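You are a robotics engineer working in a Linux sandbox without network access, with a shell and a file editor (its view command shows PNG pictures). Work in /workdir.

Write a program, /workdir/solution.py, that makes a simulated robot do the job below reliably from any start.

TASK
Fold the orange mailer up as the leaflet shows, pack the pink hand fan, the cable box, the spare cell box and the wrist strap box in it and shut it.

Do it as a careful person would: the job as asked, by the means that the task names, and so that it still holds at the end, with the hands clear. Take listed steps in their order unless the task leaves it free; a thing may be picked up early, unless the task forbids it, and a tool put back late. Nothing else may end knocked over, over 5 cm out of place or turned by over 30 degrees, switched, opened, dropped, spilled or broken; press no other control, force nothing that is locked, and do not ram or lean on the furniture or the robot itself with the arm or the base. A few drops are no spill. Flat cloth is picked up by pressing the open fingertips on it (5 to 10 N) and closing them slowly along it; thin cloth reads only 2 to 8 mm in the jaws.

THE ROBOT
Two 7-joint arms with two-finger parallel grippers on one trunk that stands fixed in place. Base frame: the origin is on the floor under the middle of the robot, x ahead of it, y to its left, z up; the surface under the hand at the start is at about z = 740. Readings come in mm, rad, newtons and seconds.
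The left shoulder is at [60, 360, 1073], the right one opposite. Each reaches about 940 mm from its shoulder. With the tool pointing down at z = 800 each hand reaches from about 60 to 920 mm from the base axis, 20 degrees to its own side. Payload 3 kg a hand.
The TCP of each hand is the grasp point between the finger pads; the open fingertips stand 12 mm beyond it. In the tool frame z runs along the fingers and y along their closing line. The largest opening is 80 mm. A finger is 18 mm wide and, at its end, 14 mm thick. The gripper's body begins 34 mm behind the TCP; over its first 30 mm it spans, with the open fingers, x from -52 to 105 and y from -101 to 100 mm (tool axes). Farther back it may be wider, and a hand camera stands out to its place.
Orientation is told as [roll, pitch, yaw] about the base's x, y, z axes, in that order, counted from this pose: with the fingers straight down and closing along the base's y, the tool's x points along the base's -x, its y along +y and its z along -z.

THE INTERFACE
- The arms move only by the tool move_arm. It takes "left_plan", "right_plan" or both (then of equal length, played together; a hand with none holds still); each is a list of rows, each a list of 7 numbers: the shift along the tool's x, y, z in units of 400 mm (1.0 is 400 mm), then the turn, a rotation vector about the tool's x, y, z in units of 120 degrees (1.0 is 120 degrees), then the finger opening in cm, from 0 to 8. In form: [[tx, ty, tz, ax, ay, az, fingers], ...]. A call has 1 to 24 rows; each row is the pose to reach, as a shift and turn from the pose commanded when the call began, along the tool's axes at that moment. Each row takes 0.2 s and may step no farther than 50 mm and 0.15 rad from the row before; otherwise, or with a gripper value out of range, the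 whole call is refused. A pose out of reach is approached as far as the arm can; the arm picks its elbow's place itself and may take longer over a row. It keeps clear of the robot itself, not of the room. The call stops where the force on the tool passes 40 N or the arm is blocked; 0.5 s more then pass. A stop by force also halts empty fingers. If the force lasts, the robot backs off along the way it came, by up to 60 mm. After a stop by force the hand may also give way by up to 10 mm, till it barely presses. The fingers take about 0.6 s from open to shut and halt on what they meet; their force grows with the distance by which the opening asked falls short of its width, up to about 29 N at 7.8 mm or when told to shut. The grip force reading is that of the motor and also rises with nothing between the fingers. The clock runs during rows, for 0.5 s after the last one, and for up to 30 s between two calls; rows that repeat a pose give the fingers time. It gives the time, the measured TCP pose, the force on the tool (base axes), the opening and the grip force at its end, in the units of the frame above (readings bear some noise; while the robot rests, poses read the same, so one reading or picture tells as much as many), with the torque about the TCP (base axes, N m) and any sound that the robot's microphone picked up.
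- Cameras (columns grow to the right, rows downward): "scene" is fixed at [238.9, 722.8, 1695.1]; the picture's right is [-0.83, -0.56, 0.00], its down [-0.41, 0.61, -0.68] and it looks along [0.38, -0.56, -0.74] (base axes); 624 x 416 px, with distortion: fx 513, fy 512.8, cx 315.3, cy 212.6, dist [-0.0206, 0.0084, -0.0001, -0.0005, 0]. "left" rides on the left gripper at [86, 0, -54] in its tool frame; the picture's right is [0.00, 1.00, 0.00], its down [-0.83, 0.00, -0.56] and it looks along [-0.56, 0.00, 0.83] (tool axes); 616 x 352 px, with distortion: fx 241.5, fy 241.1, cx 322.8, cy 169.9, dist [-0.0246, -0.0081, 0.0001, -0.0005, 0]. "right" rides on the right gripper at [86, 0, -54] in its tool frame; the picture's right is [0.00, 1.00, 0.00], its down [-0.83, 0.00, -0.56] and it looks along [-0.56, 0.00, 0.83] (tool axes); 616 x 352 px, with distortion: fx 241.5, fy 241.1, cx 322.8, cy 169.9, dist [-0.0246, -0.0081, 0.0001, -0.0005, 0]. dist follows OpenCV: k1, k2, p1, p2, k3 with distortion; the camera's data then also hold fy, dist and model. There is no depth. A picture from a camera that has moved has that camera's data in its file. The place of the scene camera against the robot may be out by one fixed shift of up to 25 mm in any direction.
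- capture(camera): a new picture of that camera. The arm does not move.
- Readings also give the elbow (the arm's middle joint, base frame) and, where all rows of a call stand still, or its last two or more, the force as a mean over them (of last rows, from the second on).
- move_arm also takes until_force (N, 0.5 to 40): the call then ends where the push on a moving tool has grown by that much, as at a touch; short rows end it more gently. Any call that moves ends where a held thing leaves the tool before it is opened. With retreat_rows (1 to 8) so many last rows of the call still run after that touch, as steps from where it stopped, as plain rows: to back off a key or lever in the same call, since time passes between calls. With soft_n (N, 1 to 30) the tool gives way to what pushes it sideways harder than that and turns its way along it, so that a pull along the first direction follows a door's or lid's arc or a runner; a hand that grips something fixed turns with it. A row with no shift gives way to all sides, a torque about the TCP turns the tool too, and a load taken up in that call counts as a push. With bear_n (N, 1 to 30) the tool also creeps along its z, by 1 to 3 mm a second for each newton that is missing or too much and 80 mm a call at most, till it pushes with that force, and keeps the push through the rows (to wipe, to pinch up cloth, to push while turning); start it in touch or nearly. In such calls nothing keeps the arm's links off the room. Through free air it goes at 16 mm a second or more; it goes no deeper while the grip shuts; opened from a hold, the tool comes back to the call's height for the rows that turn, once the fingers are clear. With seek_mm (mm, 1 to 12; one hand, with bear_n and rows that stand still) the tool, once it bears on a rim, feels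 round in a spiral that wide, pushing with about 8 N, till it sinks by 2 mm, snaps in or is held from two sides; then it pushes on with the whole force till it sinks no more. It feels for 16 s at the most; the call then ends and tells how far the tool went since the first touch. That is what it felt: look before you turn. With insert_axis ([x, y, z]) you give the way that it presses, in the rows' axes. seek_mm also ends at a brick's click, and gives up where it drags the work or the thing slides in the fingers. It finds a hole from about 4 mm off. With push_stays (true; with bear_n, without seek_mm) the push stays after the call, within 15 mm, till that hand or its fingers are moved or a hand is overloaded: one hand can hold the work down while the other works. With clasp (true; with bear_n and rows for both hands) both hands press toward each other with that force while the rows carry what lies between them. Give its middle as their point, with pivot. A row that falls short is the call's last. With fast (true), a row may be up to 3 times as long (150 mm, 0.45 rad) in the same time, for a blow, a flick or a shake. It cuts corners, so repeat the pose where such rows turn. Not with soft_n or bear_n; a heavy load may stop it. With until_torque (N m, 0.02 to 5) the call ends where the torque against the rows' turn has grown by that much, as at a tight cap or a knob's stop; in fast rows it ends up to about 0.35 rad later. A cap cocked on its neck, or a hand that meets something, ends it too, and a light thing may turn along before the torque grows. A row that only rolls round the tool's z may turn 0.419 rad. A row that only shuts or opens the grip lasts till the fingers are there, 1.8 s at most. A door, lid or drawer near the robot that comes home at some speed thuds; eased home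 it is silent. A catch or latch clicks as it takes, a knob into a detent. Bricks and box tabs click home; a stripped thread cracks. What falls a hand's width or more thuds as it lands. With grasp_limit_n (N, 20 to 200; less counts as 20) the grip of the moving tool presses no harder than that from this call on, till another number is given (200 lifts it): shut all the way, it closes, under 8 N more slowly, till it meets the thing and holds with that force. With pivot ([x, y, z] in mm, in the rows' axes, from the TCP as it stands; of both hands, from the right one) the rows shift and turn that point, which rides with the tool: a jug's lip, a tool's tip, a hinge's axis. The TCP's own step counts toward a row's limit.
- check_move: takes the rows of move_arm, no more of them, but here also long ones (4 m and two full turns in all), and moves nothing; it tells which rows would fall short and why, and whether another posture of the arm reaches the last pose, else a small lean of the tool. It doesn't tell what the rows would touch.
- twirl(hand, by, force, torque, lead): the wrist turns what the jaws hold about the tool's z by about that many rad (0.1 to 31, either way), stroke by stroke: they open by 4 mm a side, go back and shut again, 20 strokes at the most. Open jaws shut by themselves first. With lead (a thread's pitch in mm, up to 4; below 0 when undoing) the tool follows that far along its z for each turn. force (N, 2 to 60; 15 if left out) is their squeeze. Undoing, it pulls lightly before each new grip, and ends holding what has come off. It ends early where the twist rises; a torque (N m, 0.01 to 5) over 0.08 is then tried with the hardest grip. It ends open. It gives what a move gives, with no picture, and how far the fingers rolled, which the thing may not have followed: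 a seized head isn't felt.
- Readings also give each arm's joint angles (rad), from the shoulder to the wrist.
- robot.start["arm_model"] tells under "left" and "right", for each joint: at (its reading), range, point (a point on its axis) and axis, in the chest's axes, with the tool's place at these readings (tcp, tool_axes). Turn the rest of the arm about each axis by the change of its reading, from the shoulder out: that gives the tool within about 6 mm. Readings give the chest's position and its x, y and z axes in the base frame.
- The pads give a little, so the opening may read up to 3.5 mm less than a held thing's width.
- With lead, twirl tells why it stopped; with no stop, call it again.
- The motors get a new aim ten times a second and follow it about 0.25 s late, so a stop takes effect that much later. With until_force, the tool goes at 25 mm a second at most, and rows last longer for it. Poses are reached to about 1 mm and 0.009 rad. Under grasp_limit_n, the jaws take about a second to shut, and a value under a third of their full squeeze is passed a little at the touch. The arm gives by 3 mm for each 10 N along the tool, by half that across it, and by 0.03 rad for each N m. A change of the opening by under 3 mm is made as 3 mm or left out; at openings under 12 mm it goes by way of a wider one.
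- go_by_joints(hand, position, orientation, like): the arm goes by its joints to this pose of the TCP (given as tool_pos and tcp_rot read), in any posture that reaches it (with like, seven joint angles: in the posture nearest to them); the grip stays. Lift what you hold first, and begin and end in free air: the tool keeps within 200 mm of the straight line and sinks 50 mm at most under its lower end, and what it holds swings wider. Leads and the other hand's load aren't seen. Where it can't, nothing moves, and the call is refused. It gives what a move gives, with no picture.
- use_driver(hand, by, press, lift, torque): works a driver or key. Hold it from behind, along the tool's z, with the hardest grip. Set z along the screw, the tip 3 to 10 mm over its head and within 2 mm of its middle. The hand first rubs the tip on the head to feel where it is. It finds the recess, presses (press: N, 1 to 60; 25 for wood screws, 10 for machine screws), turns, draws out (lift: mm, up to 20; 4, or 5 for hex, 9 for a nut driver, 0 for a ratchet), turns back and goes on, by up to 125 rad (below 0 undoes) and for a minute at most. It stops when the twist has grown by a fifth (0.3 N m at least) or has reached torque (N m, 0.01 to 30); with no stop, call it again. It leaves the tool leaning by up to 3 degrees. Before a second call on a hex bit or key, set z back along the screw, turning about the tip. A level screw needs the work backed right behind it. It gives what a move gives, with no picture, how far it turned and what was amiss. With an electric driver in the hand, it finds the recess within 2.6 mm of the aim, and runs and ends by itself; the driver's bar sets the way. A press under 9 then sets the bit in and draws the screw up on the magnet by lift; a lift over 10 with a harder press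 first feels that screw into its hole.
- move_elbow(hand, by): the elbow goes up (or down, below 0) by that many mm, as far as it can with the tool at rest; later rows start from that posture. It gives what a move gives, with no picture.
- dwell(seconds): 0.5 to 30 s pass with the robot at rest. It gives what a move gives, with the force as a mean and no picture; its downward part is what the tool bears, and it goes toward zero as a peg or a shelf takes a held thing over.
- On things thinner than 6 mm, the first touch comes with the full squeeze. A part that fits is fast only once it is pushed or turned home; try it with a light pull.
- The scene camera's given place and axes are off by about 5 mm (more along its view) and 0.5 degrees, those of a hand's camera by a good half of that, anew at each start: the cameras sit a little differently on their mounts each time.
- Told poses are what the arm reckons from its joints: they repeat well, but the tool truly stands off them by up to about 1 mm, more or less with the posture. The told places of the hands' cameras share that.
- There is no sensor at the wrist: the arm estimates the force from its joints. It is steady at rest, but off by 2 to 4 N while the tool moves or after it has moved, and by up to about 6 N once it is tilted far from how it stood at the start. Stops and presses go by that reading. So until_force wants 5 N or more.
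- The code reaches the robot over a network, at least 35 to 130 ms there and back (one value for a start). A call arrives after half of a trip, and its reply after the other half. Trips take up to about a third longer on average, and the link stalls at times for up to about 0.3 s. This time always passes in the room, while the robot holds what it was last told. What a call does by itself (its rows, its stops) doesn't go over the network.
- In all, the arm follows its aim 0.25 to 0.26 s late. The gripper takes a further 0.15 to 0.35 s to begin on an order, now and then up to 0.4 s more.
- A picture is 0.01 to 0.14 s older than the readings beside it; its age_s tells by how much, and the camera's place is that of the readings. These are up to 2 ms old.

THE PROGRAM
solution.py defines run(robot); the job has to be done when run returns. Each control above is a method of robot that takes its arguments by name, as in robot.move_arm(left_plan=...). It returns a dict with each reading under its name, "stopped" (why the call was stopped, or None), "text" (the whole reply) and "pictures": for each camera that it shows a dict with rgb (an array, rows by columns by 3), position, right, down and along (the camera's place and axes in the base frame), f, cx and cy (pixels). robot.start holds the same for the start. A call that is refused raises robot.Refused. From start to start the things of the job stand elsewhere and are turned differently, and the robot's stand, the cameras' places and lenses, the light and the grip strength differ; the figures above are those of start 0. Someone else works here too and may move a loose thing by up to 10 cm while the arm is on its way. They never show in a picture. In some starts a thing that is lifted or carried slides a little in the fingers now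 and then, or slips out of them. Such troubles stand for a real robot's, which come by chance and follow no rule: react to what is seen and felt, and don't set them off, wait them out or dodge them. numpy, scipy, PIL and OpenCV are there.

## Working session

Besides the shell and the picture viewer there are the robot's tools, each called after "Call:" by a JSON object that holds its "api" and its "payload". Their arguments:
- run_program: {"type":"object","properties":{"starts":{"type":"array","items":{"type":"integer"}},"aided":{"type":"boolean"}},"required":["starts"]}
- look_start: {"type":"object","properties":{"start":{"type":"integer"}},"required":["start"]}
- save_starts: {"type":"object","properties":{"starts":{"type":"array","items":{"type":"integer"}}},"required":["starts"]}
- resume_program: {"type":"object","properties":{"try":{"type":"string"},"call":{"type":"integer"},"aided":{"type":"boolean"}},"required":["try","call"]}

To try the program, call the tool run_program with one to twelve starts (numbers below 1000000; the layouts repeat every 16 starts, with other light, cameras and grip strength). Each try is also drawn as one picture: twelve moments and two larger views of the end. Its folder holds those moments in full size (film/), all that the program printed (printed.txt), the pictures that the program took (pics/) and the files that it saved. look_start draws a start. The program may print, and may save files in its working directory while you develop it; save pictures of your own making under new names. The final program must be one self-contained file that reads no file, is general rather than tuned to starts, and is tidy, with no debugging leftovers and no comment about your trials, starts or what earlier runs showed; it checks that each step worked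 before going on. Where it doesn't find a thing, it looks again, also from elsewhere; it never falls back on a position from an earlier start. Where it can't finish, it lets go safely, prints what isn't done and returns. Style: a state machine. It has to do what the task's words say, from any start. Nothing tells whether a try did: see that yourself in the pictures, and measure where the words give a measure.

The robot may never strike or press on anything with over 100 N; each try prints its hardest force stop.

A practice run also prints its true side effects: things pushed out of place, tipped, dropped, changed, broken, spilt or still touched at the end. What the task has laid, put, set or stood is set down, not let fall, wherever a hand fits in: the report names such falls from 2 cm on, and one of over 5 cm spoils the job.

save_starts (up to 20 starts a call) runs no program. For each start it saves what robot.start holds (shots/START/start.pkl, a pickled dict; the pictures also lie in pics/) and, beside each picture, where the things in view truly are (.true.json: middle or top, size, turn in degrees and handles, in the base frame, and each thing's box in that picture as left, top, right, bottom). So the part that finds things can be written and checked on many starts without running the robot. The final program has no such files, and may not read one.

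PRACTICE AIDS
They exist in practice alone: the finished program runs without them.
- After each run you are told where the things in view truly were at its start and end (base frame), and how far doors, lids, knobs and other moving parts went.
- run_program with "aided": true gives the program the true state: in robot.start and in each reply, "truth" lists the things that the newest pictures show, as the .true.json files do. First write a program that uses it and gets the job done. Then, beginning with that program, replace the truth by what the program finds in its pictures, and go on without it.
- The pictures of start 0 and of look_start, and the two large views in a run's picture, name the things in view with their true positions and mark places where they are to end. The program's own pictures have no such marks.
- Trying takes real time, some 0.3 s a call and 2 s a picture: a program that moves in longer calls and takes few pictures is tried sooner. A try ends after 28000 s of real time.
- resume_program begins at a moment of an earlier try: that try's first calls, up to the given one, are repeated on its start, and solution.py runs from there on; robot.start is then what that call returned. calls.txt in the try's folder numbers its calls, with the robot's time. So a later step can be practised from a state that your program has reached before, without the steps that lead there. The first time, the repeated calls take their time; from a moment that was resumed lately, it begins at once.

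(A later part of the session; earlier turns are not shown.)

Call:
{"api": "run_program", "payload": {"starts": [120,121,122,123,124,125,126,127,128,129]}}

```text
start 120: the program ran to its end; ended at 1088 s after 594 calls; force stops 0; side effects: none; picture: runs/080_start120/film.png
truly, at the start (base frame, mm): orange mailer middle [449.0, -10.0, 741.0], turned -107.0 degrees; pink hand fan middle [357.0, 358.0, 765.0], turned 38.0 degrees; orange mailer inside top [453.0, -12.0, 743.0], turned -107.0 degrees; cable box middle [349.0, -369.0, 750.0], turned -157.0 degrees; spare cell box middle [522.0, -360.0, 752.0], turned 44.0 degrees; wrist strap box middle [585.0, -467.0, 749.0], turned 107.0 degrees; orange mailer right inner wall middle [382.0, -233.0, 741.0], turned to 0.0 degrees (shut 90.0, open 0.0); orange mailer right wall top middle [394.0, -194.0, 741.0], turned to 0.0 degrees (shut 90.0, open 0.0); orange mailer left lid wing middle [690.0, 53.0, 741.0], turned to 0.0 degrees (shut 90.0, open 0.0); orange mailer left back ear middle [590.0, 95.0, 741.0], turned to 0.0 degrees (shut 90.0, open 0.0); orange mailer lid middle [651.0, -71.0, 741.0], turned to -0.0 degrees (shut 90.0, open 0.0); orange mailer back wall middle [551.0, -41.0, 741.0], turned to -0.0 degrees (shut 90.0, open 0.0); orange mailer right outer wall middle [405.0, -155.0, 741.0], turned to -0.0 degrees (shut 90.0, open 0.0); orange mailer right back ear middle [509.0, -176.0, 741.0], turned to 0.0 degrees (shut 90.0, open 0.0); orange mailer tuck flap middle [748.0, -101.0, 741.0], turned to -0.0 degrees (shut 90.0, open 0.0); orange mailer left outer wall middle [492.0, 134.0, 741.0], turned to 0.0 degrees (shut 90.0, open 0.0)
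truly, at the end (base frame, mm): orange mailer left wall top middle [483.0, 79.0, 816.0], turned to 94.1 degrees (shut 90.0, open 0.0); orange mailer right wall top middle [489.0, -141.0, 817.0], turned to 87.8 degrees (shut 90.0, open 0.0); orange mailer left outer wall middle [483.0, 82.0, 779.0], turned to 89.7 degrees (shut 90.0, open 0.0); orange mailer right outer wall middle [489.0, -144.0, 779.0], turned to 89.6 degrees (shut 90.0, open 0.0); orange mailer left lid wing middle [484.0, 71.0, 786.0], turned to 89.2 degrees (shut 90.0, open 0.0); orange mailer left inner wall middle [483.0, 75.0, 779.0], turned to 85.3 degrees (shut 90.0, open 0.0); orange mailer right inner wall middle [489.0, -137.0, 780.0], turned to 91.7 degrees (shut 90.0, open 0.0); mailer leaflet middle [784.0, 399.0, 873.0], turned -78.0 degrees; orange mailer lid middle [487.0, -31.0, 814.0], turned to 91.3 degrees (shut 90.0, open 0.0); orange mailer back wall middle [555.0, -29.0, 779.0], turned to 90.7 degrees (shut 90.0, open 0.0); orange mailer front wall middle [417.0, -33.0, 779.0], turned to 89.3 degrees (shut 90.0, open 0.0); blue cell middle [563.0, 626.0, 776.0], turned -93.0 degrees
truly, parts that move: orange mailer right inner wall turns from 90 (shut) to 0 (open) degrees: 0 at the start, 0 to 110.8 on the way, 91.7 at the end; orange mailer right wall top turns from 90 (shut) to 0 (open) degrees: 0 at the start, 0 to 88 on the way, 87.8 at the end; orange mailer left lid wing turns from 90 (shut) to 0 (open) degrees: 0 at the start, 0 to 144.5 on the way, 89.2 at the end; orange mailer left back ear turns from 90 (shut) to 0 (open) degrees: 0 at the start, -23.2 to 144 on the way, 89.6 at the end; orange mailer lid turns from 90 (shut) to 0 (open) degrees: -0 at the start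, -1.7 to 91.3 on the way, 91.3 at the end; orange mailer back wall turns from 90 (shut) to 0 (open) degrees: -0 at the start, -0 to 145.9 on the way, 90.7 at the end; orange mailer right outer wall turns from 90 (shut) to 0 (open) degrees: -0 at the start, -0 to 90.3 on the way, 89.6 at the end; orange mailer right back ear turns from 90 (shut) to 0 (open) degrees: 0 at the start, -23.2 to 141.5 on the way, 89.6 at the end
Backing off: stopped in row 10 (right hand): the held thing left the tool; the commanded pose is now the measured one

start 121: the program ran to its end; ended at 972 s after 495 calls; force stops 0; side effects: none; picture: runs/080_start121/film.png
truly, at the start (base frame, mm): orange mailer middle [528.0, -113.0, 741.0], turned 47.0 degrees; pink hand fan middle [613.0, 361.0, 765.0], turned 32.0 degrees; orange mailer inside top [526.0, -110.0, 743.0], turned 47.0 degrees; cable box middle [598.0, -365.0, 750.0], turned 81.0 degrees; spare cell box middle [684.0, -410.0, 752.0], turned 109.0 degrees; wrist strap box middle [705.0, -336.0, 749.0], turned -9.0 degrees; orange mailer right lid wing middle [462.0, 128.0, 741.0], turned to 0.0 degrees (shut 90.0, open 0.0); orange mailer right back ear middle [548.0, 63.0, 741.0], turned to 0.0 degrees (shut 90.0, open 0.0); orange mailer lid middle [374.0, 31.0, 741.0], turned to -0.0 degrees (shut 90.0, open 0.0); orange mailer back wall middle [450.0, -40.0, 741.0], turned to -0.0 degrees (shut 90.0, open 0.0); orange mailer right outer wall middle [631.0, -2.0, 741.0], turned to -0.0 degrees (shut 90.0, open 0.0); orange mailer tuck flap middle [299.0, 100.0, 741.0], turned to -0.0 degrees (shut 90.0, open 0.0); orange mailer right wall top middle [659.0, 28.0, 741.0], turned to 0.0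 degrees (shut 90.0, open 0.0); orange mailer left front ear middle [509.0, -288.0, 741.0], turned to -0.0 degrees (shut 90.0, open 0.0); orange mailer right inner wall middle [687.0, 57.0, 741.0], turned to 0.0 degrees (shut 90.0, open 0.0); orange mailer left lid wing middle [284.0, -64.0, 741.0], turned to 0.0 degrees (shut 90.0, open 0.0)
truly, at the end (base frame, mm): orange mailer right wall top middle [479.0, -161.0, 817.0], turned to 90.0 degrees (shut 90.0, open 0.0); orange mailer left wall top middle [481.0, 60.0, 816.0], turned to 91.9 degrees (shut 90.0, open 0.0); orange mailer right outer wall middle [478.0, -164.0, 779.0], turned to 89.6 degrees (shut 90.0, open 0.0); orange mailer right lid wing middle [479.0, -153.0, 786.0], turned to 89.2 degrees (shut 90.0, open 0.0); orange mailer left outer wall middle [481.0, 63.0, 779.0], turned to 89.6 degrees (shut 90.0, open 0.0); orange mailer right inner wall middle [479.0, -157.0, 780.0], turned to 89.5 degrees (shut 90.0, open 0.0); orange mailer lid middle [481.0, -51.0, 814.0], turned to 91.3 degrees (shut 90.0, open 0.0); orange mailer front wall middle [410.0, -50.0, 779.0], turned to 89.4 degrees (shut 90.0, open 0.0); mailer leaflet middle [882.0, 346.0, 873.0], turned -99.0 degrees
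truly, parts that move: orange mailer right lid wing turns from 90 (shut) to 0 (open) degrees: 0 at the start, 0 to 145.3 on the way, 89.2 at the end; orange mailer right back ear turns from 90 (shut) to 0 (open) degrees: 0 at the start, -23.7 to 142.2 on the way, 89.6 at the end; orange mailer lid turns from 90 (shut) to 0 (open) degrees: -0 at the start, -2 to 91.5 on the way, 91.3 at the end; orange mailer back wall turns from 90 (shut) to 0 (open) degrees: -0 at the start, -0 to 146.1 on the way, 90.7 at the end; orange mailer right outer wall turns from 90 (shut) to 0 (open) degrees: -0 at the start, -0 to 90.3 on the way, 89.6 at the end; orange mailer tuck flap turns from 90 (shut) to 0 (open) degrees: -0 at the start, -44.6 to 121.5 on the way, 88.4 at the end; orange mailer right wall top turns from 90 (shut) to 0 (open) degrees: 0 at the start, 0 to 94 on the way, 90 at the end; orange mailer left front ear turns from 90 (shut) to 0 (open) degrees: -0 at the start, -22.6 to 145.6 on the way, 89.6 at the end

start 122: the program ran to its end; ended at 948 s after 504 calls; force stops 0; side effects: none; picture: runs/080_start122/film.png
truly, at the start (base frame, mm): orange mailer middle [533.0, 34.0, 741.0], turned -73.0 degrees; pink hand fan middle [520.0, 448.0, 765.0], turned -6.0 degrees; orange mailer inside top [537.0, 35.0, 743.0], turned -73.0 degrees; cable box middle [483.0, -345.0, 750.0], turned -144.0 degrees; spare cell box middle [638.0, -340.0, 752.0], turned -91.0 degrees; wrist strap box middle [761.0, -208.0, 749.0], turned 129.0 degrees; orange mailer left back ear middle [592.0, 200.0, 741.0], turned to 0.0 degrees (shut 90.0, open 0.0); orange mailer left outer wall middle [488.0, 178.0, 741.0], turned to 0.0 degrees (shut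 90.0, open 0.0); orange mailer left wall top middle [476.0, 217.0, 741.0], turned to 0.0 degrees (shut 90.0, open 0.0); orange mailer left lid wing middle [697.0, 221.0, 741.0], turned to 0.0 degrees (shut 90.0, open 0.0); orange mailer left inner wall middle [464.0, 256.0, 741.0], turned to 0.0 degrees (shut 90.0, open 0.0); orange mailer back wall middle [635.0, 65.0, 741.0], turned to -0.0 degrees (shut 90.0, open 0.0); orange mailer right inner wall middle [601.0, -188.0, 741.0], turned to 0.0 degrees (shut 90.0, open 0.0); orange mailer right front ear middle [474.0, -132.0, 741.0], turned to -0.0 degrees (shut 90.0, open 0.0); orange mailer lid middle [735.0, 96.0, 741.0], turned to -0.0 degrees (shut 90.0, open 0.0); orange mailer right wall top middle [589.0, -150.0, 741.0], turned to 0.0 degrees (shut 90.0, open 0.0)
truly, at the end (base frame, mm): orange mailer right wall top middle [495.0, -91.0, 817.0], turned to 89.1 degrees (shut 90.0, open 0.0); orange mailer left wall top middle [491.0, 129.0, 816.0], turned to 91.6 degrees (shut 90.0, open 0.0); orange mailer right outer wall middle [495.0, -95.0, 779.0], turned to 89.6 degrees (shut 90.0, open 0.0); orange mailer left outer wall middle [491.0, 132.0, 779.0], turned to 89.6 degrees (shut 90.0, open 0.0); orange mailer left lid wing middle [492.0, 121.0, 786.0], turned to 89.2 degrees (shut 90.0, open 0.0); orange mailer right inner wall middle [495.0, -88.0, 780.0], turned to 90.3 degrees (shut 90.0, open 0.0); orange mailer left inner wall middle [491.0, 125.0, 779.0], turned to 87.9 degrees (shut 90.0, open 0.0); orange mailer lid middle [494.0, 19.0, 814.0], turned to 91.2 degrees (shut 90.0, open 0.0); orange mailer front wall middle [424.0, 18.0, 779.0], turned to 89.3 degrees (shut 90.0, open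 0.0)
truly, parts that move: orange mailer left back ear turns from 90 (shut) to 0 (open) degrees: 0 at the start, -21.9 to 141.4 on the way, 89.6 at the end; orange mailer left outer wall turns from 90 (shut) to 0 (open) degrees: 0 at the start, 0 to 90.3 on the way, 89.6 at the end; orange mailer left wall top turns from 90 (shut) to 0 (open) degrees: 0 at the start, -0.1 to 99.4 on the way, 91.6 at the end; orange mailer left lid wing turns from 90 (shut) to 0 (open) degrees: 0 at the start, 0 to 144.2 on the way, 89.2 at the end; orange mailer left inner wall turns from 90 (shut) to 0 (open) degrees: 0 at the start, -0.1 to 107.7 on the way, 87.9 at the end; orange mailer back wall turns from 90 (shut) to 0 (open) degrees: -0 at the start, -0 to 145.4 on the way, 90.8 at the end; orange mailer right inner wall turns from 90 (shut) to 0 (open) degrees: 0 at the start, 0 to 110 on the way, 90.3 at the end; orange mailer right front ear turns from 90 (shut) to 0 (open) degrees: -0 at the start, -22.9 to 147.3 on the way, 89.6 at the end

start 123: the program ran to its end; ended at 1068 s after 563 calls; force stops 1, the hardest at 40 N; side effects: none; picture: runs/080_start123/film.png
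truly, at the start (base frame, mm): orange mailer middle [523.0, -93.0, 741.0], turned -105.0 degrees; pink hand fan middle [519.0, 312.0, 765.0], turned 13.0 degrees; orange mailer inside top [527.0, -94.0, 743.0], turned -105.0 degrees; cable box middle [595.0, -372.0, 750.0], turned -109.0 degrees; spare cell box middle [446.0, -511.0, 752.0], turned -49.0 degrees; wrist strap box middle [572.0, -454.0, 749.0], turned 133.0 degrees; orange mailer left outer wall middle [564.0, 52.0, 741.0], turned to 0.0 degrees (shut 90.0, open 0.0); orange mailer left front ear middle [460.0, 71.0, 741.0], turned to -0.0 degrees (shut 90.0, open 0.0); orange mailer left wall top middle [574.0, 92.0, 741.0], turned to 0.0 degrees (shut 90.0, open 0.0); orange mailer left inner wall middle [585.0, 131.0, 741.0], turned to 0.0 degrees (shut 90.0, open 0.0); orange mailer left back ear middle [662.0, 15.0, 741.0], turned to 0.0 degrees (shut 90.0, open 0.0); orange mailer front wall middle [421.0, -65.0, 741.0], turned to 0.0 degrees (shut 90.0, open 0.0); orange mailer back wall middle [626.0, -121.0, 741.0], turned to -0.0 degrees (shut 90.0, open 0.0); orange mailer right inner wall middle [461.0, -317.0, 741.0], turned to 0.0 degrees (shut 90.0, open 0.0); orange mailer right wall top middle [472.0, -278.0, 741.0], turned to 0.0 degrees (shut 90.0, open 0.0); orange mailer left lid wing middle [763.0, -24.0, 741.0], turned to 0.0 degrees (shut 90.0, open 0.0)
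truly, at the end (base frame, mm): orange mailer right wall top middle [501.0, -109.0, 817.0], turned to 88.7 degrees (shut 90.0, open 0.0); orange mailer left wall top middle [505.0, 111.0, 816.0], turned to 93.4 degrees (shut 90.0, open 0.0); orange mailer right outer wall middle [501.0, -113.0, 779.0], turned to 89.6 degrees (shut 90.0, open 0.0); orange mailer left outer wall middle [505.0, 115.0, 779.0], turned to 89.7 degrees (shut 90.0, open 0.0); orange mailer right inner wall middle [501.0, -105.0, 780.0], turned to 90.8 degrees (shut 90.0, open 0.0); orange mailer left lid wing middle [506.0, 103.0, 786.0], turned to 89.2 degrees (shut 90.0, open 0.0); orange mailer left inner wall middle [505.0, 107.0, 779.0], turned to 86.1 degrees (shut 90.0, open 0.0); orange mailer lid middle [504.0, 1.0, 814.0], turned to 91.5 degrees (shut 90.0, open 0.0); orange bush middle [520.0, 576.0, 748.0], turned -91.0 degrees; orange mailer back wall middle [572.0, 0.0, 779.0], turned to 90.5 degrees (shut 90.0, open 0.0); blue cell middle [663.0, 576.0, 776.0], turned -93.0 degrees; orange mailer front wall middle [434.0, 2.0, 779.0], turned to 89.4 degrees (shut 90.0, open 0.0); mailer leaflet middle [882.0, 356.0, 873.0], turned -87.0 degrees; speed knob middle [592.0, 646.0, 751.0], turned -96.0 degrees; blue cell middle [663.0, 644.0, 776.0], turned -85.0 degrees
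truly, parts that move: orange mailer left outer wall turns from 90 (shut) to 0 (open) degrees: 0 at the start, 0 to 90.3 on the way, 89.7 at the end; orange mailer left front ear turns from 90 (shut) to 0 (open) degrees: -0 at the start, -22.2 to 145.1 on the way, 89.6 at the end; orange mailer left wall top turns from 90 (shut) to 0 (open) degrees: 0 at the start, 0 to 98.5 on the way, 93.4 at the end; orange mailer left inner wall turns from 90 (shut) to 0 (open) degrees: 0 at the start, 0 to 110.3 on the way, 86.1 at the end; orange mailer left back ear turns from 90 (shut) to 0 (open) degrees: 0 at the start, -22.6 to 141.7 on the way, 89.6 at the end; orange mailer front wall turns from 90 (shut) to 0 (open) degrees: 0 at the start, 0 to 144.6 on the way, 89.4 at the end; orange mailer back wall turns from 90 (shut) to 0 (open) degrees: -0 at the start, -0 to 145.7 on the way, 90.5 at the end; orange mailer right inner wall turns from 90 (shut) to 0 (open) degrees: 0 at the start, 0 to 113.6 on the way, 90.8 at the end
Backing off: the edge slipped off the fingers
Backing off: stopped in row 8 (right hand): the force on the tool passed its limit at 40 N (the readings are from after the stop); the commanded pose is now the measured one

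start 124: the program ran to its end; ended at 1079 s after 582 calls; force stops 1, the hardest at 40 N; side effects: none; picture: runs/080_start124/film.png
truly, at the start (base frame, mm): orange mailer middle [598.0, 13.0, 741.0], turned -32.0 degrees; pink hand fan middle [634.0, 424.0, 765.0], turned 5.0 degrees; orange mailer inside top [600.0, 17.0, 743.0], turned -32.0 degrees; cable box middle [476.0, -212.0, 750.0], turned 137.0 degrees; spare cell box middle [567.0, -235.0, 752.0], turned 168.0 degrees; wrist strap box middle [692.0, -299.0, 749.0], turned -134.0 degrees; orange mailer right front ear middle [663.0, -150.0, 741.0], turned to -0.0 degrees (shut 90.0, open 0.0); orange mailer left back ear middle [533.0, 177.0, 741.0], turned to 0.0 degrees (shut 90.0, open 0.0); orange mailer back wall middle [654.0, 104.0, 741.0], turned to -0.0 degrees (shut 90.0, open 0.0); orange mailer left lid wing middle [598.0, 263.0, 741.0], turned to 0.0 degrees (shut 90.0, open 0.0); orange mailer lid middle [709.0, 193.0, 741.0], turned to 0.0 degrees (shut 90.0, open 0.0); orange mailer left outer wall middle [469.0, 93.0, 741.0], turned to -0.0 degrees (shut 90.0, open 0.0); orange mailer left wall top middle [434.0, 114.0, 741.0], turned to 0.0 degrees (shut 90.0, open 0.0); orange mailer left inner wall middle [400.0, 135.0, 741.0], turned to 0.0 degrees (shut 90.0, open 0.0); orange mailer front wall middle [542.0, -77.0, 741.0], turned to 0.0 degrees (shut 90.0, open 0.0); orange mailer tuck flap middle [762.0, 279.0, 741.0], turned to -0.0 degrees (shut 90.0, open 0.0)
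truly, at the end (base frame, mm): orange mailer right wall top middle [501.0, -112.0, 817.0], turned to 89.5 degrees (shut 90.0, open 0.0); orange mailer left wall top middle [507.0, 108.0, 816.0], turned to 93.1 degrees (shut 90.0, open 0.0); orange mailer right outer wall middle [501.0, -115.0, 779.0], turned to 89.6 degrees (shut 90.0, open 0.0); orange mailer left outer wall middle [507.0, 112.0, 779.0], turned to 89.7 degrees (shut 90.0, open 0.0); orange mailer right inner wall middle [501.0, -108.0, 780.0], turned to 90.0 degrees (shut 90.0, open 0.0); orange mailer left lid wing middle [507.0, 100.0, 786.0], turned to 89.2 degrees (shut 90.0, open 0.0); orange mailer left inner wall middle [507.0, 104.0, 779.0], turned to 86.3 degrees (shut 90.0, open 0.0); orange mailer lid middle [504.0, -2.0, 814.0], turned to 91.0 degrees (shut 90.0, open 0.0); orange mailer front wall middle [435.0, 0.0, 779.0], turned to 89.2 degrees (shut 90.0, open 0.0)
truly, parts that move: orange mailer right front ear turns from 90 (shut) to 0 (open) degrees: -0 at the start, -21.6 to 147.4 on the way, 89.6 at the end; orange mailer left back ear turns from 90 (shut) to 0 (open) degrees: 0 at the start, -21.9 to 141.8 on the way, 89.6 at the end; orange mailer back wall turns from 90 (shut) to 0 (open) degrees: -0 at the start, -0 to 145.5 on the way, 90.9 at the end; orange mailer left lid wing turns from 90 (shut) to 0 (open) degrees: 0 at the start, 0 to 144.9 on the way, 89.2 at the end; orange mailer lid turns from 90 (shut) to 0 (open) degrees: 0 at the start, -1.1 to 91 on the way, 91 at the end; orange mailer left outer wall turns from 90 (shut) to 0 (open) degrees: -0 at the start, -0 to 90.3 on the way, 89.7 at the end; orange mailer left wall top turns from 90 (shut) to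 0 (open) degrees: 0 at the start, 0 to 99.3 on the way, 93.1 at the end; orange mailer left inner wall turns from 90 (shut) to 0 (open) degrees: 0 at the start, 0 to 108.3 on the way, 86.3 at the end
Backing off: the spare cell box is no longer there

start 125: the program ran to its end; ended at 995 s after 524 calls; force stops 1, the hardest at 40 N; side effects: none; picture: runs/080_start125/film.png
truly, at the start (base frame, mm): orange mailer middle [695.0, -172.0, 741.0], turned 66.0 degrees; pink hand fan middle [522.0, 263.0, 765.0], turned -37.0 degrees; orange mailer inside top [692.0, -170.0, 743.0], turned 66.0 degrees; cable box middle [438.0, -464.0, 750.0], turned -165.0 degrees; spare cell box middle [740.0, -499.0, 752.0], turned -100.0 degrees; wrist strap box middle [646.0, -516.0, 749.0], turned 93.0 degrees; orange mailer right lid wing middle [553.0, 33.0, 741.0], turned to 0.0 degrees (shut 90.0, open 0.0); orange mailer tuck flap middle [409.0, -46.0, 741.0], turned to -0.0 degrees (shut 90.0, open 0.0); orange mailer left inner wall middle [602.0, -385.0, 741.0], turned to 0.0 degrees (shut 90.0, open 0.0); orange mailer lid middle [502.0, -87.0, 741.0], turned to 0.0 degrees (shut 90.0, open 0.0); orange mailer left wall top middle [618.0, -348.0, 741.0], turned to 0.0 degrees (shut 90.0, open 0.0); orange mailer right back ear middle [656.0, 0.0, 741.0], turned to 0.0 degrees (shut 90.0, open 0.0); orange mailer back wall middle [598.0, -129.0, 741.0], turned to -0.0 degrees (shut 90.0, open 0.0); orange mailer left back ear middle [542.0, -259.0, 741.0], turned to 0.0 degrees (shut 90.0, open 0.0); orange mailer left outer wall middle [635.0, -310.0, 741.0], turned to 0.0 degrees (shut 90.0, open 0.0); orange mailer left lid wing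 middle [448.0, -206.0, 741.0], turned to 0.0 degrees (shut 90.0, open 0.0)
truly, at the end (base frame, mm): orange mailer left wall top middle [503.0, 74.0, 817.0], turned to 90.3 degrees (shut 90.0, open 0.0); orange mailer right wall top middle [498.0, -146.0, 817.0], turned to 90.1 degrees (shut 90.0, open 0.0); orange mailer left outer wall middle [503.0, 78.0, 779.0], turned to 89.6 degrees (shut 90.0, open 0.0); orange mailer right outer wall middle [498.0, -149.0, 779.0], turned to 89.6 degrees (shut 90.0, open 0.0); orange mailer left lid wing middle [503.0, 67.0, 786.0], turned to 89.2 degrees (shut 90.0, open 0.0); orange mailer left inner wall middle [502.0, 71.0, 779.0], turned to 89.2 degrees (shut 90.0, open 0.0); orange mailer right inner wall middle [498.0, -142.0, 779.0], turned to 89.3 degrees (shut 90.0, open 0.0); orange mailer lid middle [501.0, -36.0, 814.0], turned to 91.1 degrees (shut 90.0, open 0.0); orange mailer front wall middle [431.0, -34.0, 779.0], turned to 89.4 degrees (shut 90.0, open 0.0); blue cell middle [663.0, 576.0, 776.0], turned -93.0 degrees; mailer leaflet middle [917.0, 332.0, 873.0], turned -88.0 degrees
truly, parts that move: orange mailer right lid wing turns from 90 (shut) to 0 (open) degrees: 0 at the start, 0 to 144 on the way, 89.2 at the end; orange mailer tuck flap turns from 90 (shut) to 0 (open) degrees: -0 at the start, -44.8 to 122.5 on the way, 88.5 at the end; orange mailer left inner wall turns from 90 (shut) to 0 (open) degrees: 0 at the start, 0 to 109 on the way, 89.2 at the end; orange mailer lid turns from 90 (shut) to 0 (open) degrees: 0 at the start, -1.6 to 91.2 on the way, 91.1 at the end; orange mailer left wall top turns from 90 (shut) to 0 (open) degrees: 0 at the start, 0 to 99.5 on the way,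 90.3 at the end; orange mailer right back ear turns from 90 (shut) to 0 (open) degrees: 0 at the start, -22.7 to 143 on the way, 89.6 at the end; orange mailer back wall turns from 90 (shut) to 0 (open) degrees: -0 at the start, -0 to 145.7 on the way, 90.8 at the end; orange mailer left back ear turns from 90 (shut) to 0 (open) degrees: 0 at the start, -22.7 to 141.4 on the way, 89.6 at the end

start 126: the program ran to its end; ended at 1056 s after 538 calls; force stops 1, the hardest at 40 N; side effects: none; picture: runs/080_start126/film.png
truly, at the start (base frame, mm): orange mailer middle [415.0, -29.0, 741.0], turned -78.0 degrees; pink hand fan middle [422.0, 288.0, 765.0], turned -11.0 degrees; orange mailer inside top [418.0, -28.0, 743.0], turned -78.0 degrees; cable box middle [707.0, -285.0, 750.0], turned -163.0 degrees; spare cell box middle [678.0, -427.0, 752.0], turned -146.0 degrees; wrist strap box middle [438.0, -384.0, 749.0], turned 53.0 degrees; orange mailer left outer wall middle [382.0, 119.0, 741.0], turned to 0.0 degrees (shut 90.0, open 0.0); orange mailer right inner wall middle [464.0, -256.0, 741.0], turned to 0.0 degrees (shut 90.0, open 0.0); orange mailer left back ear middle [487.0, 132.0, 741.0], turned to 0.0 degrees (shut 90.0, open 0.0); orange mailer left wall top middle [374.0, 159.0, 741.0], turned to 0.0 degrees (shut 90.0, open 0.0); orange mailer back wall middle [519.0, -6.0, 741.0], turned to -0.0 degrees (shut 90.0, open 0.0); orange mailer left front ear middle [282.0, 87.0, 741.0], turned to -0.0 degrees (shut 90.0, open 0.0); orange mailer front wall middle [311.0, -51.0, 741.0], turned to 0.0 degrees (shut 90.0, open 0.0); orange mailer right wall top middle [456.0, -216.0, 741.0], turned to 0.0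 degrees (shut 90.0, open 0.0); orange mailer left inner wall middle [365.0, 198.0, 741.0], turned to 0.0 degrees (shut 90.0, open 0.0); orange mailer right outer wall middle [447.0, -176.0, 741.0], turned to -0.0 degrees (shut 90.0, open 0.0)
truly, at the end (base frame, mm): orange mailer right wall top middle [462.0, -142.0, 816.0], turned to 90.5 degrees (shut 90.0, open 0.0); orange mailer left wall top middle [462.0, 78.0, 816.0], turned to 92.4 degrees (shut 90.0, open 0.0); orange mailer right outer wall middle [462.0, -145.0, 779.0], turned to 89.6 degrees (shut 90.0, open 0.0); orange mailer left outer wall middle [462.0, 82.0, 779.0], turned to 89.6 degrees (shut 90.0, open 0.0); orange mailer right inner wall middle [462.0, -138.0, 779.0], turned to 88.9 degrees (shut 90.0, open 0.0); orange mailer lid middle [462.0, -32.0, 814.0], turned to 91.1 degrees (shut 90.0, open 0.0); mailer leaflet middle [814.0, 376.0, 873.0], turned -92.0 degrees; orange mailer front wall middle [392.0, -32.0, 779.0], turned to 89.3 degrees (shut 90.0, open 0.0); orange bush middle [470.0, 626.0, 748.0], turned -91.0 degrees; blue cell middle [613.0, 626.0, 776.0], turned -93.0 degrees; thumb nut middle [403.0, 625.0, 750.0], turned -85.0 degrees
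truly, parts that move: orange mailer left outer wall turns from 90 (shut) to 0 (open) degrees: 0 at the start, 0 to 90.3 on the way, 89.6 at the end; orange mailer right inner wall turns from 90 (shut) to 0 (open) degrees: 0 at the start, 0 to 105.3 on the way, 88.9 at the end; orange mailer left back ear turns from 90 (shut) to 0 (open) degrees: 0 at the start, -21.8 to 141.1 on the way, 89.6 at the end; orange mailer left wall top turns from 90 (shut) to 0 (open) degrees: 0 at the start, 0 to 99.4 on the way, 92.4 at the end; orange mailer back wall turns from 90 (shut) to 0 (open) degrees: -0 at the start, -0 to 145.4 on the way, 90.8 at the end; orange mailer left front ear turns from 90 (shut) to 0 (open) degrees: -0 at the start, -21.3 to 145.9 on the way, 89.6 at the end; orange mailer front wall turns from 90 (shut) to 0 (open) degrees: 0 at the start, 0 to 144.3 on the way, 89.3 at the end; orange mailer right wall top turns from 90 (shut) to 0 (open) degrees: 0 at the start, 0 to 98.5 on the way, 90.5 at the end
Backing off: the edge slipped off the fingers

start 127: the program ran to its end; ended at 1082 s after 595 calls; force stops 0; side effects: none; picture: runs/080_start127/film.png
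truly, at the start (base frame, mm): orange mailer middle [503.0, -149.0, 741.0], turned -69.0 degrees; pink hand fan middle [370.0, 307.0, 765.0], turned 25.0 degrees; orange mailer inside top [507.0, -148.0, 743.0], turned -69.0 degrees; cable box middle [518.0, -533.0, 750.0], turned 19.0 degrees; spare cell box middle [410.0, -436.0, 752.0], turned -143.0 degrees; wrist strap box middle [590.0, -476.0, 749.0], turned -78.0 degrees; orange mailer left back ear middle [553.0, 20.0, 741.0], turned to 0.0 degrees (shut 90.0, open 0.0); orange mailer left outer wall middle [451.0, -8.0, 741.0], turned to 0.0 degrees (shut 90.0, open 0.0); orange mailer left lid wing middle [657.0, 47.0, 741.0], turned to 0.0 degrees (shut 90.0, open 0.0); orange mailer left wall top middle [436.0, 30.0, 741.0], turned to 0.0 degrees (shut 90.0, open 0.0); orange mailer left inner wall middle [422.0, 68.0, 741.0], turned to 0.0 degrees (shut 90.0, open 0.0); orange mailer back wall middle [603.0, -112.0, 741.0], turned to -0.0 degrees (shut 90.0, open 0.0); orange mailer lid middle [702.0, -75.0, 741.0], turned to 0.0 degrees (shut 90.0, open 0.0); orange mailer right front ear middle [454.0, -318.0, 741.0], turned to -0.0 degrees (shut 90.0, open 0.0); orange mailer left front ear middle [355.0, -54.0, 741.0], turned to -0.0 degrees (shut 90.0, open 0.0); orange mailer right inner wall middle [585.0, -367.0, 741.0], turned to 0.0 degrees (shut 90.0, open 0.0)
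truly, at the end (base frame, mm): orange mailer right wall top middle [448.0, -183.0, 817.0], turned to 89.8 degrees (shut 90.0, open 0.0); orange mailer left wall top middle [451.0, 37.0, 817.0], turned to 90.3 degrees (shut 90.0, open 0.0); orange mailer right outer wall middle [448.0, -186.0, 779.0], turned to 89.6 degrees (shut 90.0, open 0.0); orange mailer left outer wall middle [451.0, 41.0, 779.0], turned to 89.6 degrees (shut 90.0, open 0.0); orange mailer right inner wall middle [448.0, -179.0, 780.0], turned to 89.7 degrees (shut 90.0, open 0.0); orange mailer left inner wall middle [451.0, 33.0, 779.0], turned to 89.1 degrees (shut 90.0, open 0.0); mailer leaflet middle [754.0, 359.0, 873.0], turned -89.0 degrees; orange mailer lid middle [450.0, -73.0, 814.0], turned to 91.0 degrees (shut 90.0, open 0.0); orange mailer front wall middle [380.0, -72.0, 779.0], turned to 89.3 degrees (shut 90.0, open 0.0); blue cell middle [563.0, 576.0, 776.0], turned -93.0 degrees
truly, parts that move: orange mailer left back ear turns from 90 (shut) to 0 (open) degrees: 0 at the start, -22.9 to 142.4 on the way, 89.6 at the end; orange mailer left outer wall turns from 90 (shut) to 0 (open) degrees: 0 at the start, 0 to 90.3 on the way, 89.6 at the end; orange mailer left lid wing turns from 90 (shut) to 0 (open) degrees: 0 at the start, 0 to 144.4 on the way, 89.2 at the end; orange mailer left wall top turns from 90 (shut) to 0 (open) degrees: 0 at the start, 0 to 99.5 on the way, 90.3 at the end; orange mailer left inner wall turns from 90 (shut) to 0 (open) degrees: 0 at the start, 0 to 100.3 on the way, 89.1 at the end; orange mailer back wall turns from 90 (shut) to 0 (open) degrees: -0 at the start, -0 to 145.8 on the way, 91 at the end; orange mailer lid turns from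 90 (shut) to 0 (open) degrees: 0 at the start, -1.5 to 91 on the way, 91 at the end; orange mailer right front ear turns from 90 (shut) to 0 (open) degrees: -0 at the start, -18.8 to 147.5 on the way, 89.6 at the end
Backing off: stopped in row 4 (right hand): the held thing left the tool; the commanded pose is now the measured one
Backing off: stopped in row 14 (right hand): the held thing left the tool; the commanded pose is now the measured one

start 128: the program ran to its end; ended at 955 s after 508 calls; force stops 1, the hardest at 40 N; side effects: none; picture: runs/080_start128/film.png
truly, at the start (base frame, mm): orange mailer middle [472.0, -23.0, 741.0], turned -72.0 degrees; pink hand fan middle [521.0, 294.0, 765.0], turned -18.0 degrees; orange mailer inside top [476.0, -22.0, 743.0], turned -72.0 degrees; cable box middle [686.0, -324.0, 750.0], turned 23.0 degrees; spare cell box middle [523.0, -380.0, 752.0], turned 20.0 degrees; wrist strap box middle [377.0, -296.0, 749.0], turned 16.0 degrees; orange mailer left back ear middle [527.0, 144.0, 741.0], turned to 0.0 degrees (shut 90.0, open 0.0); orange mailer back wall middle [574.0, 10.0, 741.0], turned to -0.0 degrees (shut 90.0, open 0.0); orange mailer left outer wall middle [425.0, 120.0, 741.0], turned to 0.0 degrees (shut 90.0, open 0.0); orange mailer left wall top middle [412.0, 159.0, 741.0], turned to 0.0 degrees (shut 90.0, open 0.0); orange mailer left lid wing middle [632.0, 168.0, 741.0], turned to 0.0 degrees (shut 90.0, open 0.0); orange mailer left inner wall middle [399.0, 197.0, 741.0], turned to 0.0 degrees (shut 90.0, open 0.0); orange mailer lid middle [673.0, 44.0, 741.0], turned to -0.0 degrees (shut 90.0, open 0.0); orange mailer left front ear middle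 [328.0, 77.0, 741.0], turned to -0.0 degrees (shut 90.0, open 0.0); orange mailer front wall middle [371.0, -57.0, 741.0], turned to 0.0 degrees (shut 90.0, open 0.0); orange mailer right inner wall middle [546.0, -244.0, 741.0], turned to 0.0 degrees (shut 90.0, open 0.0)
truly, at the end (base frame, mm): orange mailer right wall top middle [500.0, -102.0, 816.0], turned to 90.4 degrees (shut 90.0, open 0.0); orange mailer left wall top middle [501.0, 119.0, 816.0], turned to 91.6 degrees (shut 90.0, open 0.0); orange mailer right outer wall middle [500.0, -105.0, 779.0], turned to 89.6 degrees (shut 90.0, open 0.0); orange mailer left outer wall middle [501.0, 122.0, 779.0], turned to 89.6 degrees (shut 90.0, open 0.0); orange mailer right lid wing middle [501.0, -94.0, 786.0], turned to 89.2 degrees (shut 90.0, open 0.0); orange mailer right inner wall middle [500.0, -98.0, 779.0], turned to 89.1 degrees (shut 90.0, open 0.0); orange mailer left inner wall middle [501.0, 115.0, 779.0], turned to 87.8 degrees (shut 90.0, open 0.0); orange mailer lid middle [501.0, 9.0, 814.0], turned to 91.2 degrees (shut 90.0, open 0.0); orange mailer front wall middle [431.0, 9.0, 779.0], turned to 89.2 degrees (shut 90.0, open 0.0); blue cell middle [663.0, 626.0, 776.0], turned -93.0 degrees; mailer leaflet middle [906.0, 418.0, 873.0], turned -96.0 degrees
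truly, parts that move: orange mailer left back ear turns from 90 (shut) to 0 (open) degrees: 0 at the start, -21.6 to 140.7 on the way, 89.6 at the end; orange mailer back wall turns from 90 (shut) to 0 (open) degrees: -0 at the start, -0 to 145.4 on the way, 90.7 at the end; orange mailer left outer wall turns from 90 (shut) to 0 (open) degrees: 0 at the start, 0 to 90.3 on the way, 89.6 at the end; orange mailer left wall top turns from 90 (shut) to 0 (open) degrees: 0 at the start, -0.1 to 99.5 on the way, 91.6 at the end; orange mailer left lid wing turns from 90 (shut) to 0 (open) degrees: 0 at the start, 0 to 144.6 on the way, 89.2 at the end; orange mailer left inner wall turns from 90 (shut) to 0 (open) degrees: 0 at the start, -0.1 to 104.8 on the way, 87.8 at the end; orange mailer lid turns from 90 (shut) to 0 (open) degrees: -0 at the start, -1.3 to 91.2 on the way, 91.2 at the end; orange mailer left front ear turns from 90 (shut) to 0 (open) degrees: -0 at the start, -21.1 to 145.8 on the way, 89.6 at the end

start 129: the program ran to its end; ended at 992 s after 542 calls; force stops 0; side effects: none; picture: runs/080_start129/film.png
truly, at the start (base frame, mm): orange mailer middle [543.0, -7.0, 741.0], turned -86.0 degrees; pink hand fan middle [473.0, 368.0, 765.0], turned 31.0 degrees; orange mailer inside top [547.0, -7.0, 743.0], turned -86.0 degrees; cable box middle [439.0, -328.0, 750.0], turned -8.0 degrees; spare cell box middle [602.0, -362.0, 752.0], turned 18.0 degrees; wrist strap box middle [810.0, -205.0, 749.0], turned 50.0 degrees; orange mailer right inner wall middle [557.0, -239.0, 741.0], turned to 0.0 degrees (shut 90.0, open 0.0); orange mailer right wall top middle [555.0, -198.0, 741.0], turned to 0.0 degrees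 (shut 90.0, open 0.0); orange mailer right outer wall middle [552.0, -158.0, 741.0], turned to -0.0 degrees (shut 90.0, open 0.0); orange mailer right back ear middle [657.0, -141.0, 741.0], turned to 0.0 degrees (shut 90.0, open 0.0); orange mailer right front ear middle [446.0, -154.0, 741.0], turned to -0.0 degrees (shut 90.0, open 0.0); orange mailer left back ear middle [639.0, 141.0, 741.0], turned to 0.0 degrees (shut 90.0, open 0.0); orange mailer left lid wing middle [747.0, 136.0, 741.0], turned to 0.0 degrees (shut 90.0, open 0.0); orange mailer left outer wall middle [534.0, 144.0, 741.0], turned to 0.0 degrees (shut 90.0, open 0.0); orange mailer back wall middle [649.0, 0.0, 741.0], turned to -0.0 degrees (shut 90.0, open 0.0); orange mailer left wall top middle [531.0, 185.0, 741.0], turned to 0.0 degrees (shut 90.0, open 0.0)
truly, at the end (base frame, mm): orange mailer right wall top middle [508.0, -91.0, 817.0], turned to 86.9 degrees (shut 90.0, open 0.0); orange mailer left wall top middle [504.0, 130.0, 816.0], turned to 93.5 degrees (shut 90.0, open 0.0); orange mailer right outer wall middle [508.0, -94.0, 779.0], turned to 89.6 degrees (shut 90.0, open 0.0); orange mailer left outer wall middle [504.0, 133.0, 779.0], turned to 89.7 degrees (shut 90.0, open 0.0); orange mailer left lid wing middle [505.0, 122.0, 786.0], turned to 89.2 degrees (shut 90.0, open 0.0); orange mailer right inner wall middle [508.0, -87.0, 780.0], turned to 92.5 degrees (shut 90.0, open 0.0); orange mailer left inner wall middle [504.0, 126.0, 779.0], turned to 86.0 degrees (shut 90.0, open 0.0); orange mailer lid middle [507.0, 20.0, 814.0], turned to 91.2 degrees (shut 90.0, open 0.0); orange mailer front wall middle [437.0, 18.0, 779.0], turned to 89.3 degrees (shut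 90.0, open 0.0); mailer leaflet middle [883.0, 412.0, 873.0], turned -86.0 degrees; blue cell middle [663.0, 626.0, 776.0], turned -93.0 degrees
truly, parts that move: orange mailer right inner wall turns from 90 (shut) to 0 (open) degrees: 0 at the start, 0 to 107.7 on the way, 92.5 at the end; orange mailer right wall top turns from 90 (shut) to 0 (open) degrees: 0 at the start, 0 to 87.4 on the way, 86.9 at the end; orange mailer right outer wall turns from 90 (shut) to 0 (open) degrees: -0 at the start, -0 to 90.3 on the way, 89.6 at the end; orange mailer right back ear turns from 90 (shut) to 0 (open) degrees: 0 at the start, -21.3 to 142.2 on the way, 89.6 at the end; orange mailer right front ear turns from 90 (shut) to 0 (open) degrees: -0 at the start, -23 to 147.8 on the way, 89.6 at the end; orange mailer left back ear turns from 90 (shut) to 0 (open) degrees: 0 at the start, -21.3 to 139.5 on the way, 89.6 at the end; orange mailer left lid wing turns from 90 (shut) to 0 (open) degrees: 0 at the start, 0 to 144.5 on the way, 89.2 at the end; orange mailer left outer wall turns from 90 (shut) to 0 (open) degrees: 0 at the start, 0 to 90.2 on the way, 89.7 at the end
Backing off: the hand can't get at the wrist strap box
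```

```bash
cd /workdir; cp solution.py dev/old/solution_080.py; ls runs/080_start120 runs/080_start120/film; ls runs/080_start120/pics | tail -50 | tr '\n' ' '; tail -5 runs/080_start120/calls.txt; cat dev/mont.py
```

```text
runs/080_start120:
calls.txt
film
film.png
pics
printed.txt
solution.py

runs/080_start120/film:
00_0s.png
01_50s.png
02_94s.png
03_121s.png
04_169s.png
05_252s.png
06_358s.png
07_499s.png
08_690s.png
09_809s.png
10_948s.png
11_1088s.png
542_left.json 542_left.png 545_right.json 545_right.png 546_left.json 546_left.png 550_right.json 550_right.png 552_right.json 552_right.png 566_right.json 566_right.png 569_right.json 569_right.png 570_left.json 570_left.png 573_right.json 573_right.png 574_left.json 574_left.png 576_left.json 576_left.png 587_right.json 587_right.png 588_left.json 588_left.png 591_right.json 591_right.png 592_left.json 592_left.png 594_right.json 594_right.png 605_right.json 605_right.png 606_left.json 606_left.png 609_right.json 609_right.png 610_left.json 610_left.png 614_right.json 614_right.png 642_right.json 642_right.png 643_left.json 643_left.png 647_right.json 647_right.png 648_left.json 648_left.png 590 1086.2 s move_arm
591 1087.1 s go_by_joints
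592 1088.1 s move_arm
593 1088.2 s capture
594 1088.2 s capture
import sys,cv2,glob,numpy as np
# usage: mont.py cols scale files...
cols=int(sys.argv[1]); sc=float(sys.argv[2]); fs=sys.argv[3:]
ims=[]
for f in fs:
    im=cv2.imread(f); im=cv2.resize(im,None,fx=sc,fy=sc,interpolation=cv2.INTER_CUBIC if sc>1 else cv2.INTER_AREA)
    cv2.putText(im,f.split('/')[-1][:-4],(3,14),0,0.5,(0,255,255),1); ims.append(im)
H=max(i.shape[0] for i in ims); W=max(i.shape[1] for i in ims)
rows=(len(ims)+cols-1)//cols
M=np.zeros((rows*H,cols*W,3),np.uint8)
for k,im in enumerate(ims): M[k//cols*H:k//cols*H+im.shape[0],k%cols*W:k%cols*W+im.shape[1]]=im
cv2.imwrite('/workdir/v/m.png',M)
```

View /workdir/runs/080_start127/film.png

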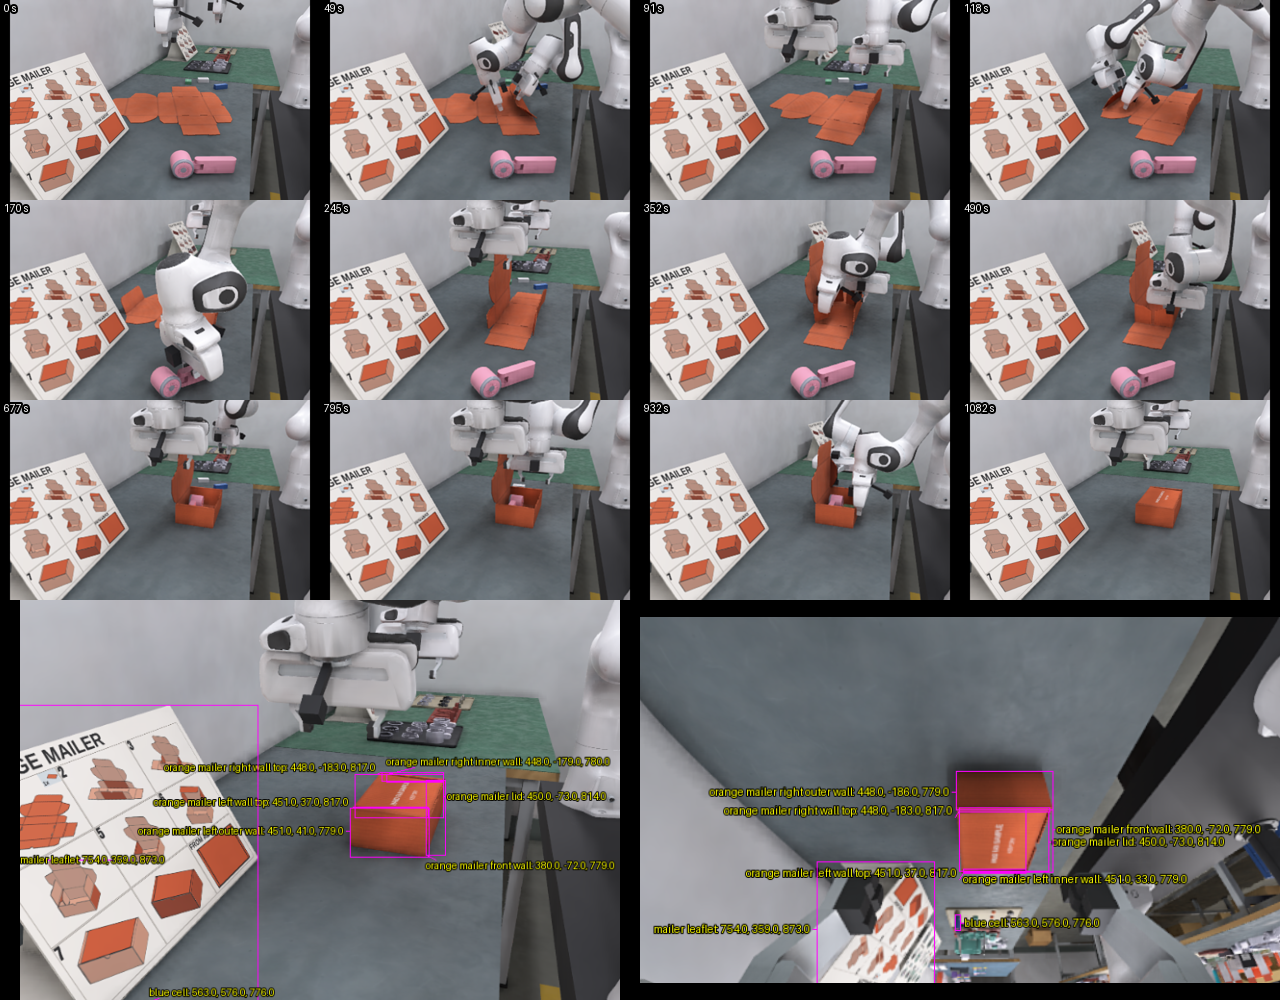

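```bash
cd /workdir; cat > dev/inside.py <<'E'
"montage of the last look into the open box of each try of a batch"
import sys,glob,json,cv2,numpy as np
ims=[]
for d in sorted(glob.glob(f'/workdir/runs/{sys.argv[1]}_start*')):
    best=None
    for f in sorted(glob.glob(d+'/pics/*t.json'),key=lambda f:int(f.split('/')[-1].split('_')[0])):
        j=json.load(open(f)); p=j['position']; a=j['along']
        if abs(p[2]-946)<4 and abs(a[2]+0.83)<0.02 and abs(a[0])<0.15 and abs(p[1])<230: best=f
    im=cv2.imread(best[:-4]+'png')[10:300,190:500]; im=cv2.resize(im,None,fx=1.1,fy=1.1,interpolation=cv2.INTER_CUBIC)
    cv2.putText(im,d.split('start')[-1]+' '+best.split('/')[-1][:-5],(3,14),0,0.5,(0,255,255),1); ims.append(im)
while len(ims)%4: ims.append(0*ims[0])
cv2.imwrite('/workdir/v/m.png',np.vstack([np.hstack(ims[i:i+4]) for i in range(0,len(ims),4)]))
E
python dev/inside.py 080; cmp solution.py dev/old/solution_080.py && echo same; cat runs/080_start*/printed.txt
```

```text
same
Backing off: stopped in row 10 (right hand): the held thing left the tool; the commanded pose is now the measured one
Backing off: the edge slipped off the fingers
Backing off: stopped in row 8 (right hand): the force on the tool passed its limit at 40 N (the readings are from after the stop); the commanded pose is now the measured one
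Backing off: the spare cell box is no longer there
Backing off: the edge slipped off the fingers
Backing off: stopped in row 4 (right hand): the held thing left the tool; the commanded pose is now the measured one
Backing off: stopped in row 14 (right hand): the held thing left the tool; the commanded pose is now the measured one
Backing off: the hand can't get at the wrist strap box
```

View /workdir/v/m.png

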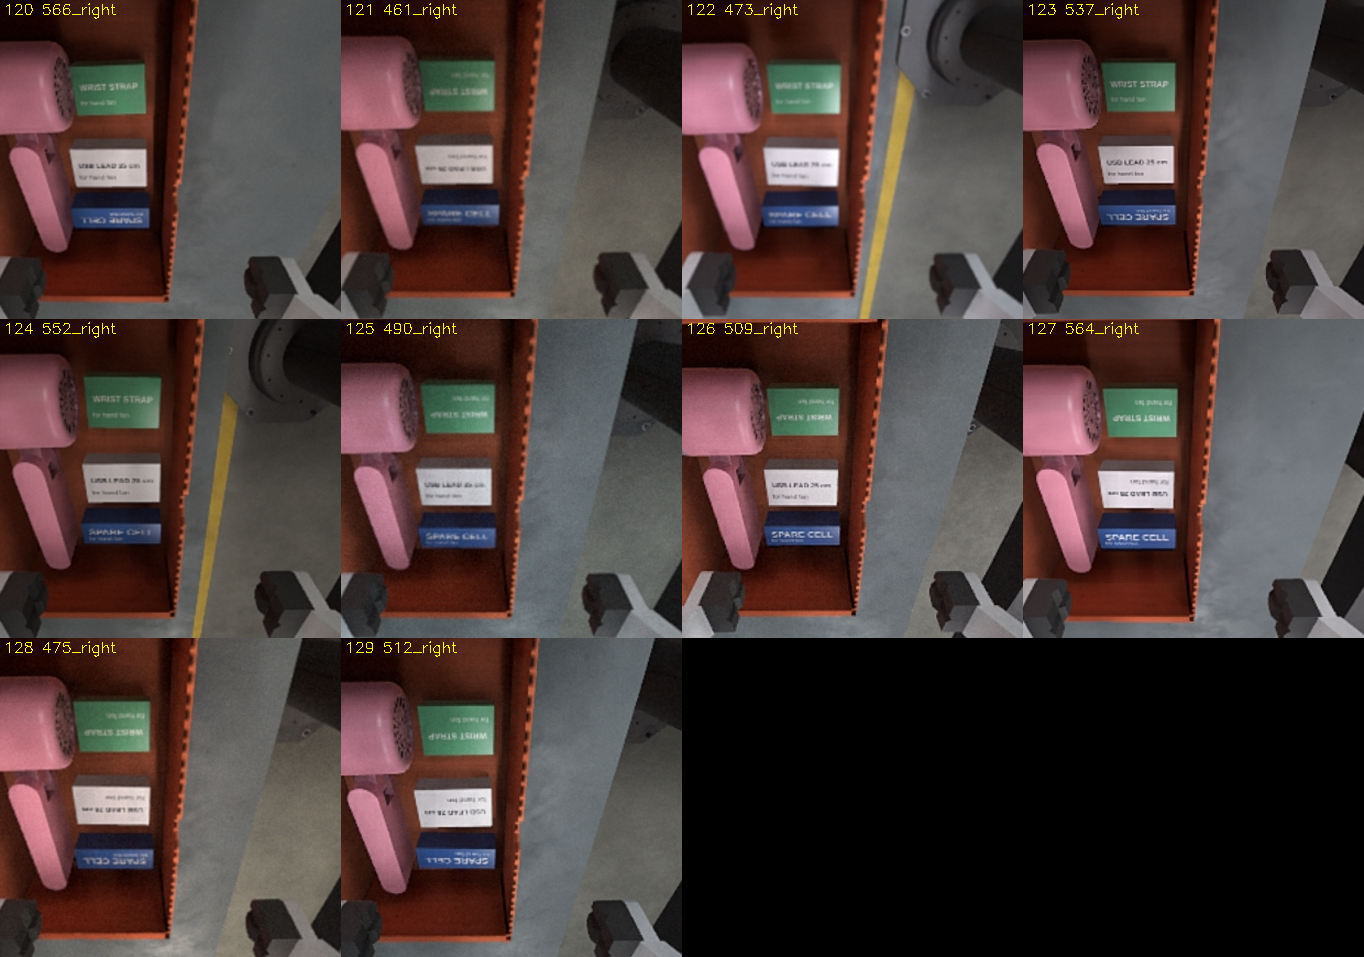

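```bash
cd /workdir; cat > dev/ends.py <<'E'
"montage of the shut mailer, seen from both sides, for each try of a batch"
import sys,glob,json,cv2,numpy as np
ims=[]
for d in sorted(glob.glob(f'/workdir/runs/{sys.argv[1]}_start*')):
    fs=sorted(glob.glob(d+'/pics/*t.png'),key=lambda f:int(f.split('/')[-1].split('_')[0]))[-4:-2]
    for f in fs:
        x=(215 if 'right' in f else 275); im=cv2.imread(f)[120:270,x-20:x+170]; im=cv2.resize(im,None,fx=1.2,fy=1.2,interpolation=cv2.INTER_CUBIC)
        cv2.putText(im,d.split('start')[-1],(3,14),0,0.5,(0,255,255),1); ims.append(im)
while len(ims)%6: ims.append(0*ims[0])
cv2.imwrite('/workdir/v/e.png',np.vstack([np.hstack(ims[i:i+6]) for i in range(0,len(ims),6)]))
E
python dev/ends.py 080
```

```text
(no output)
```

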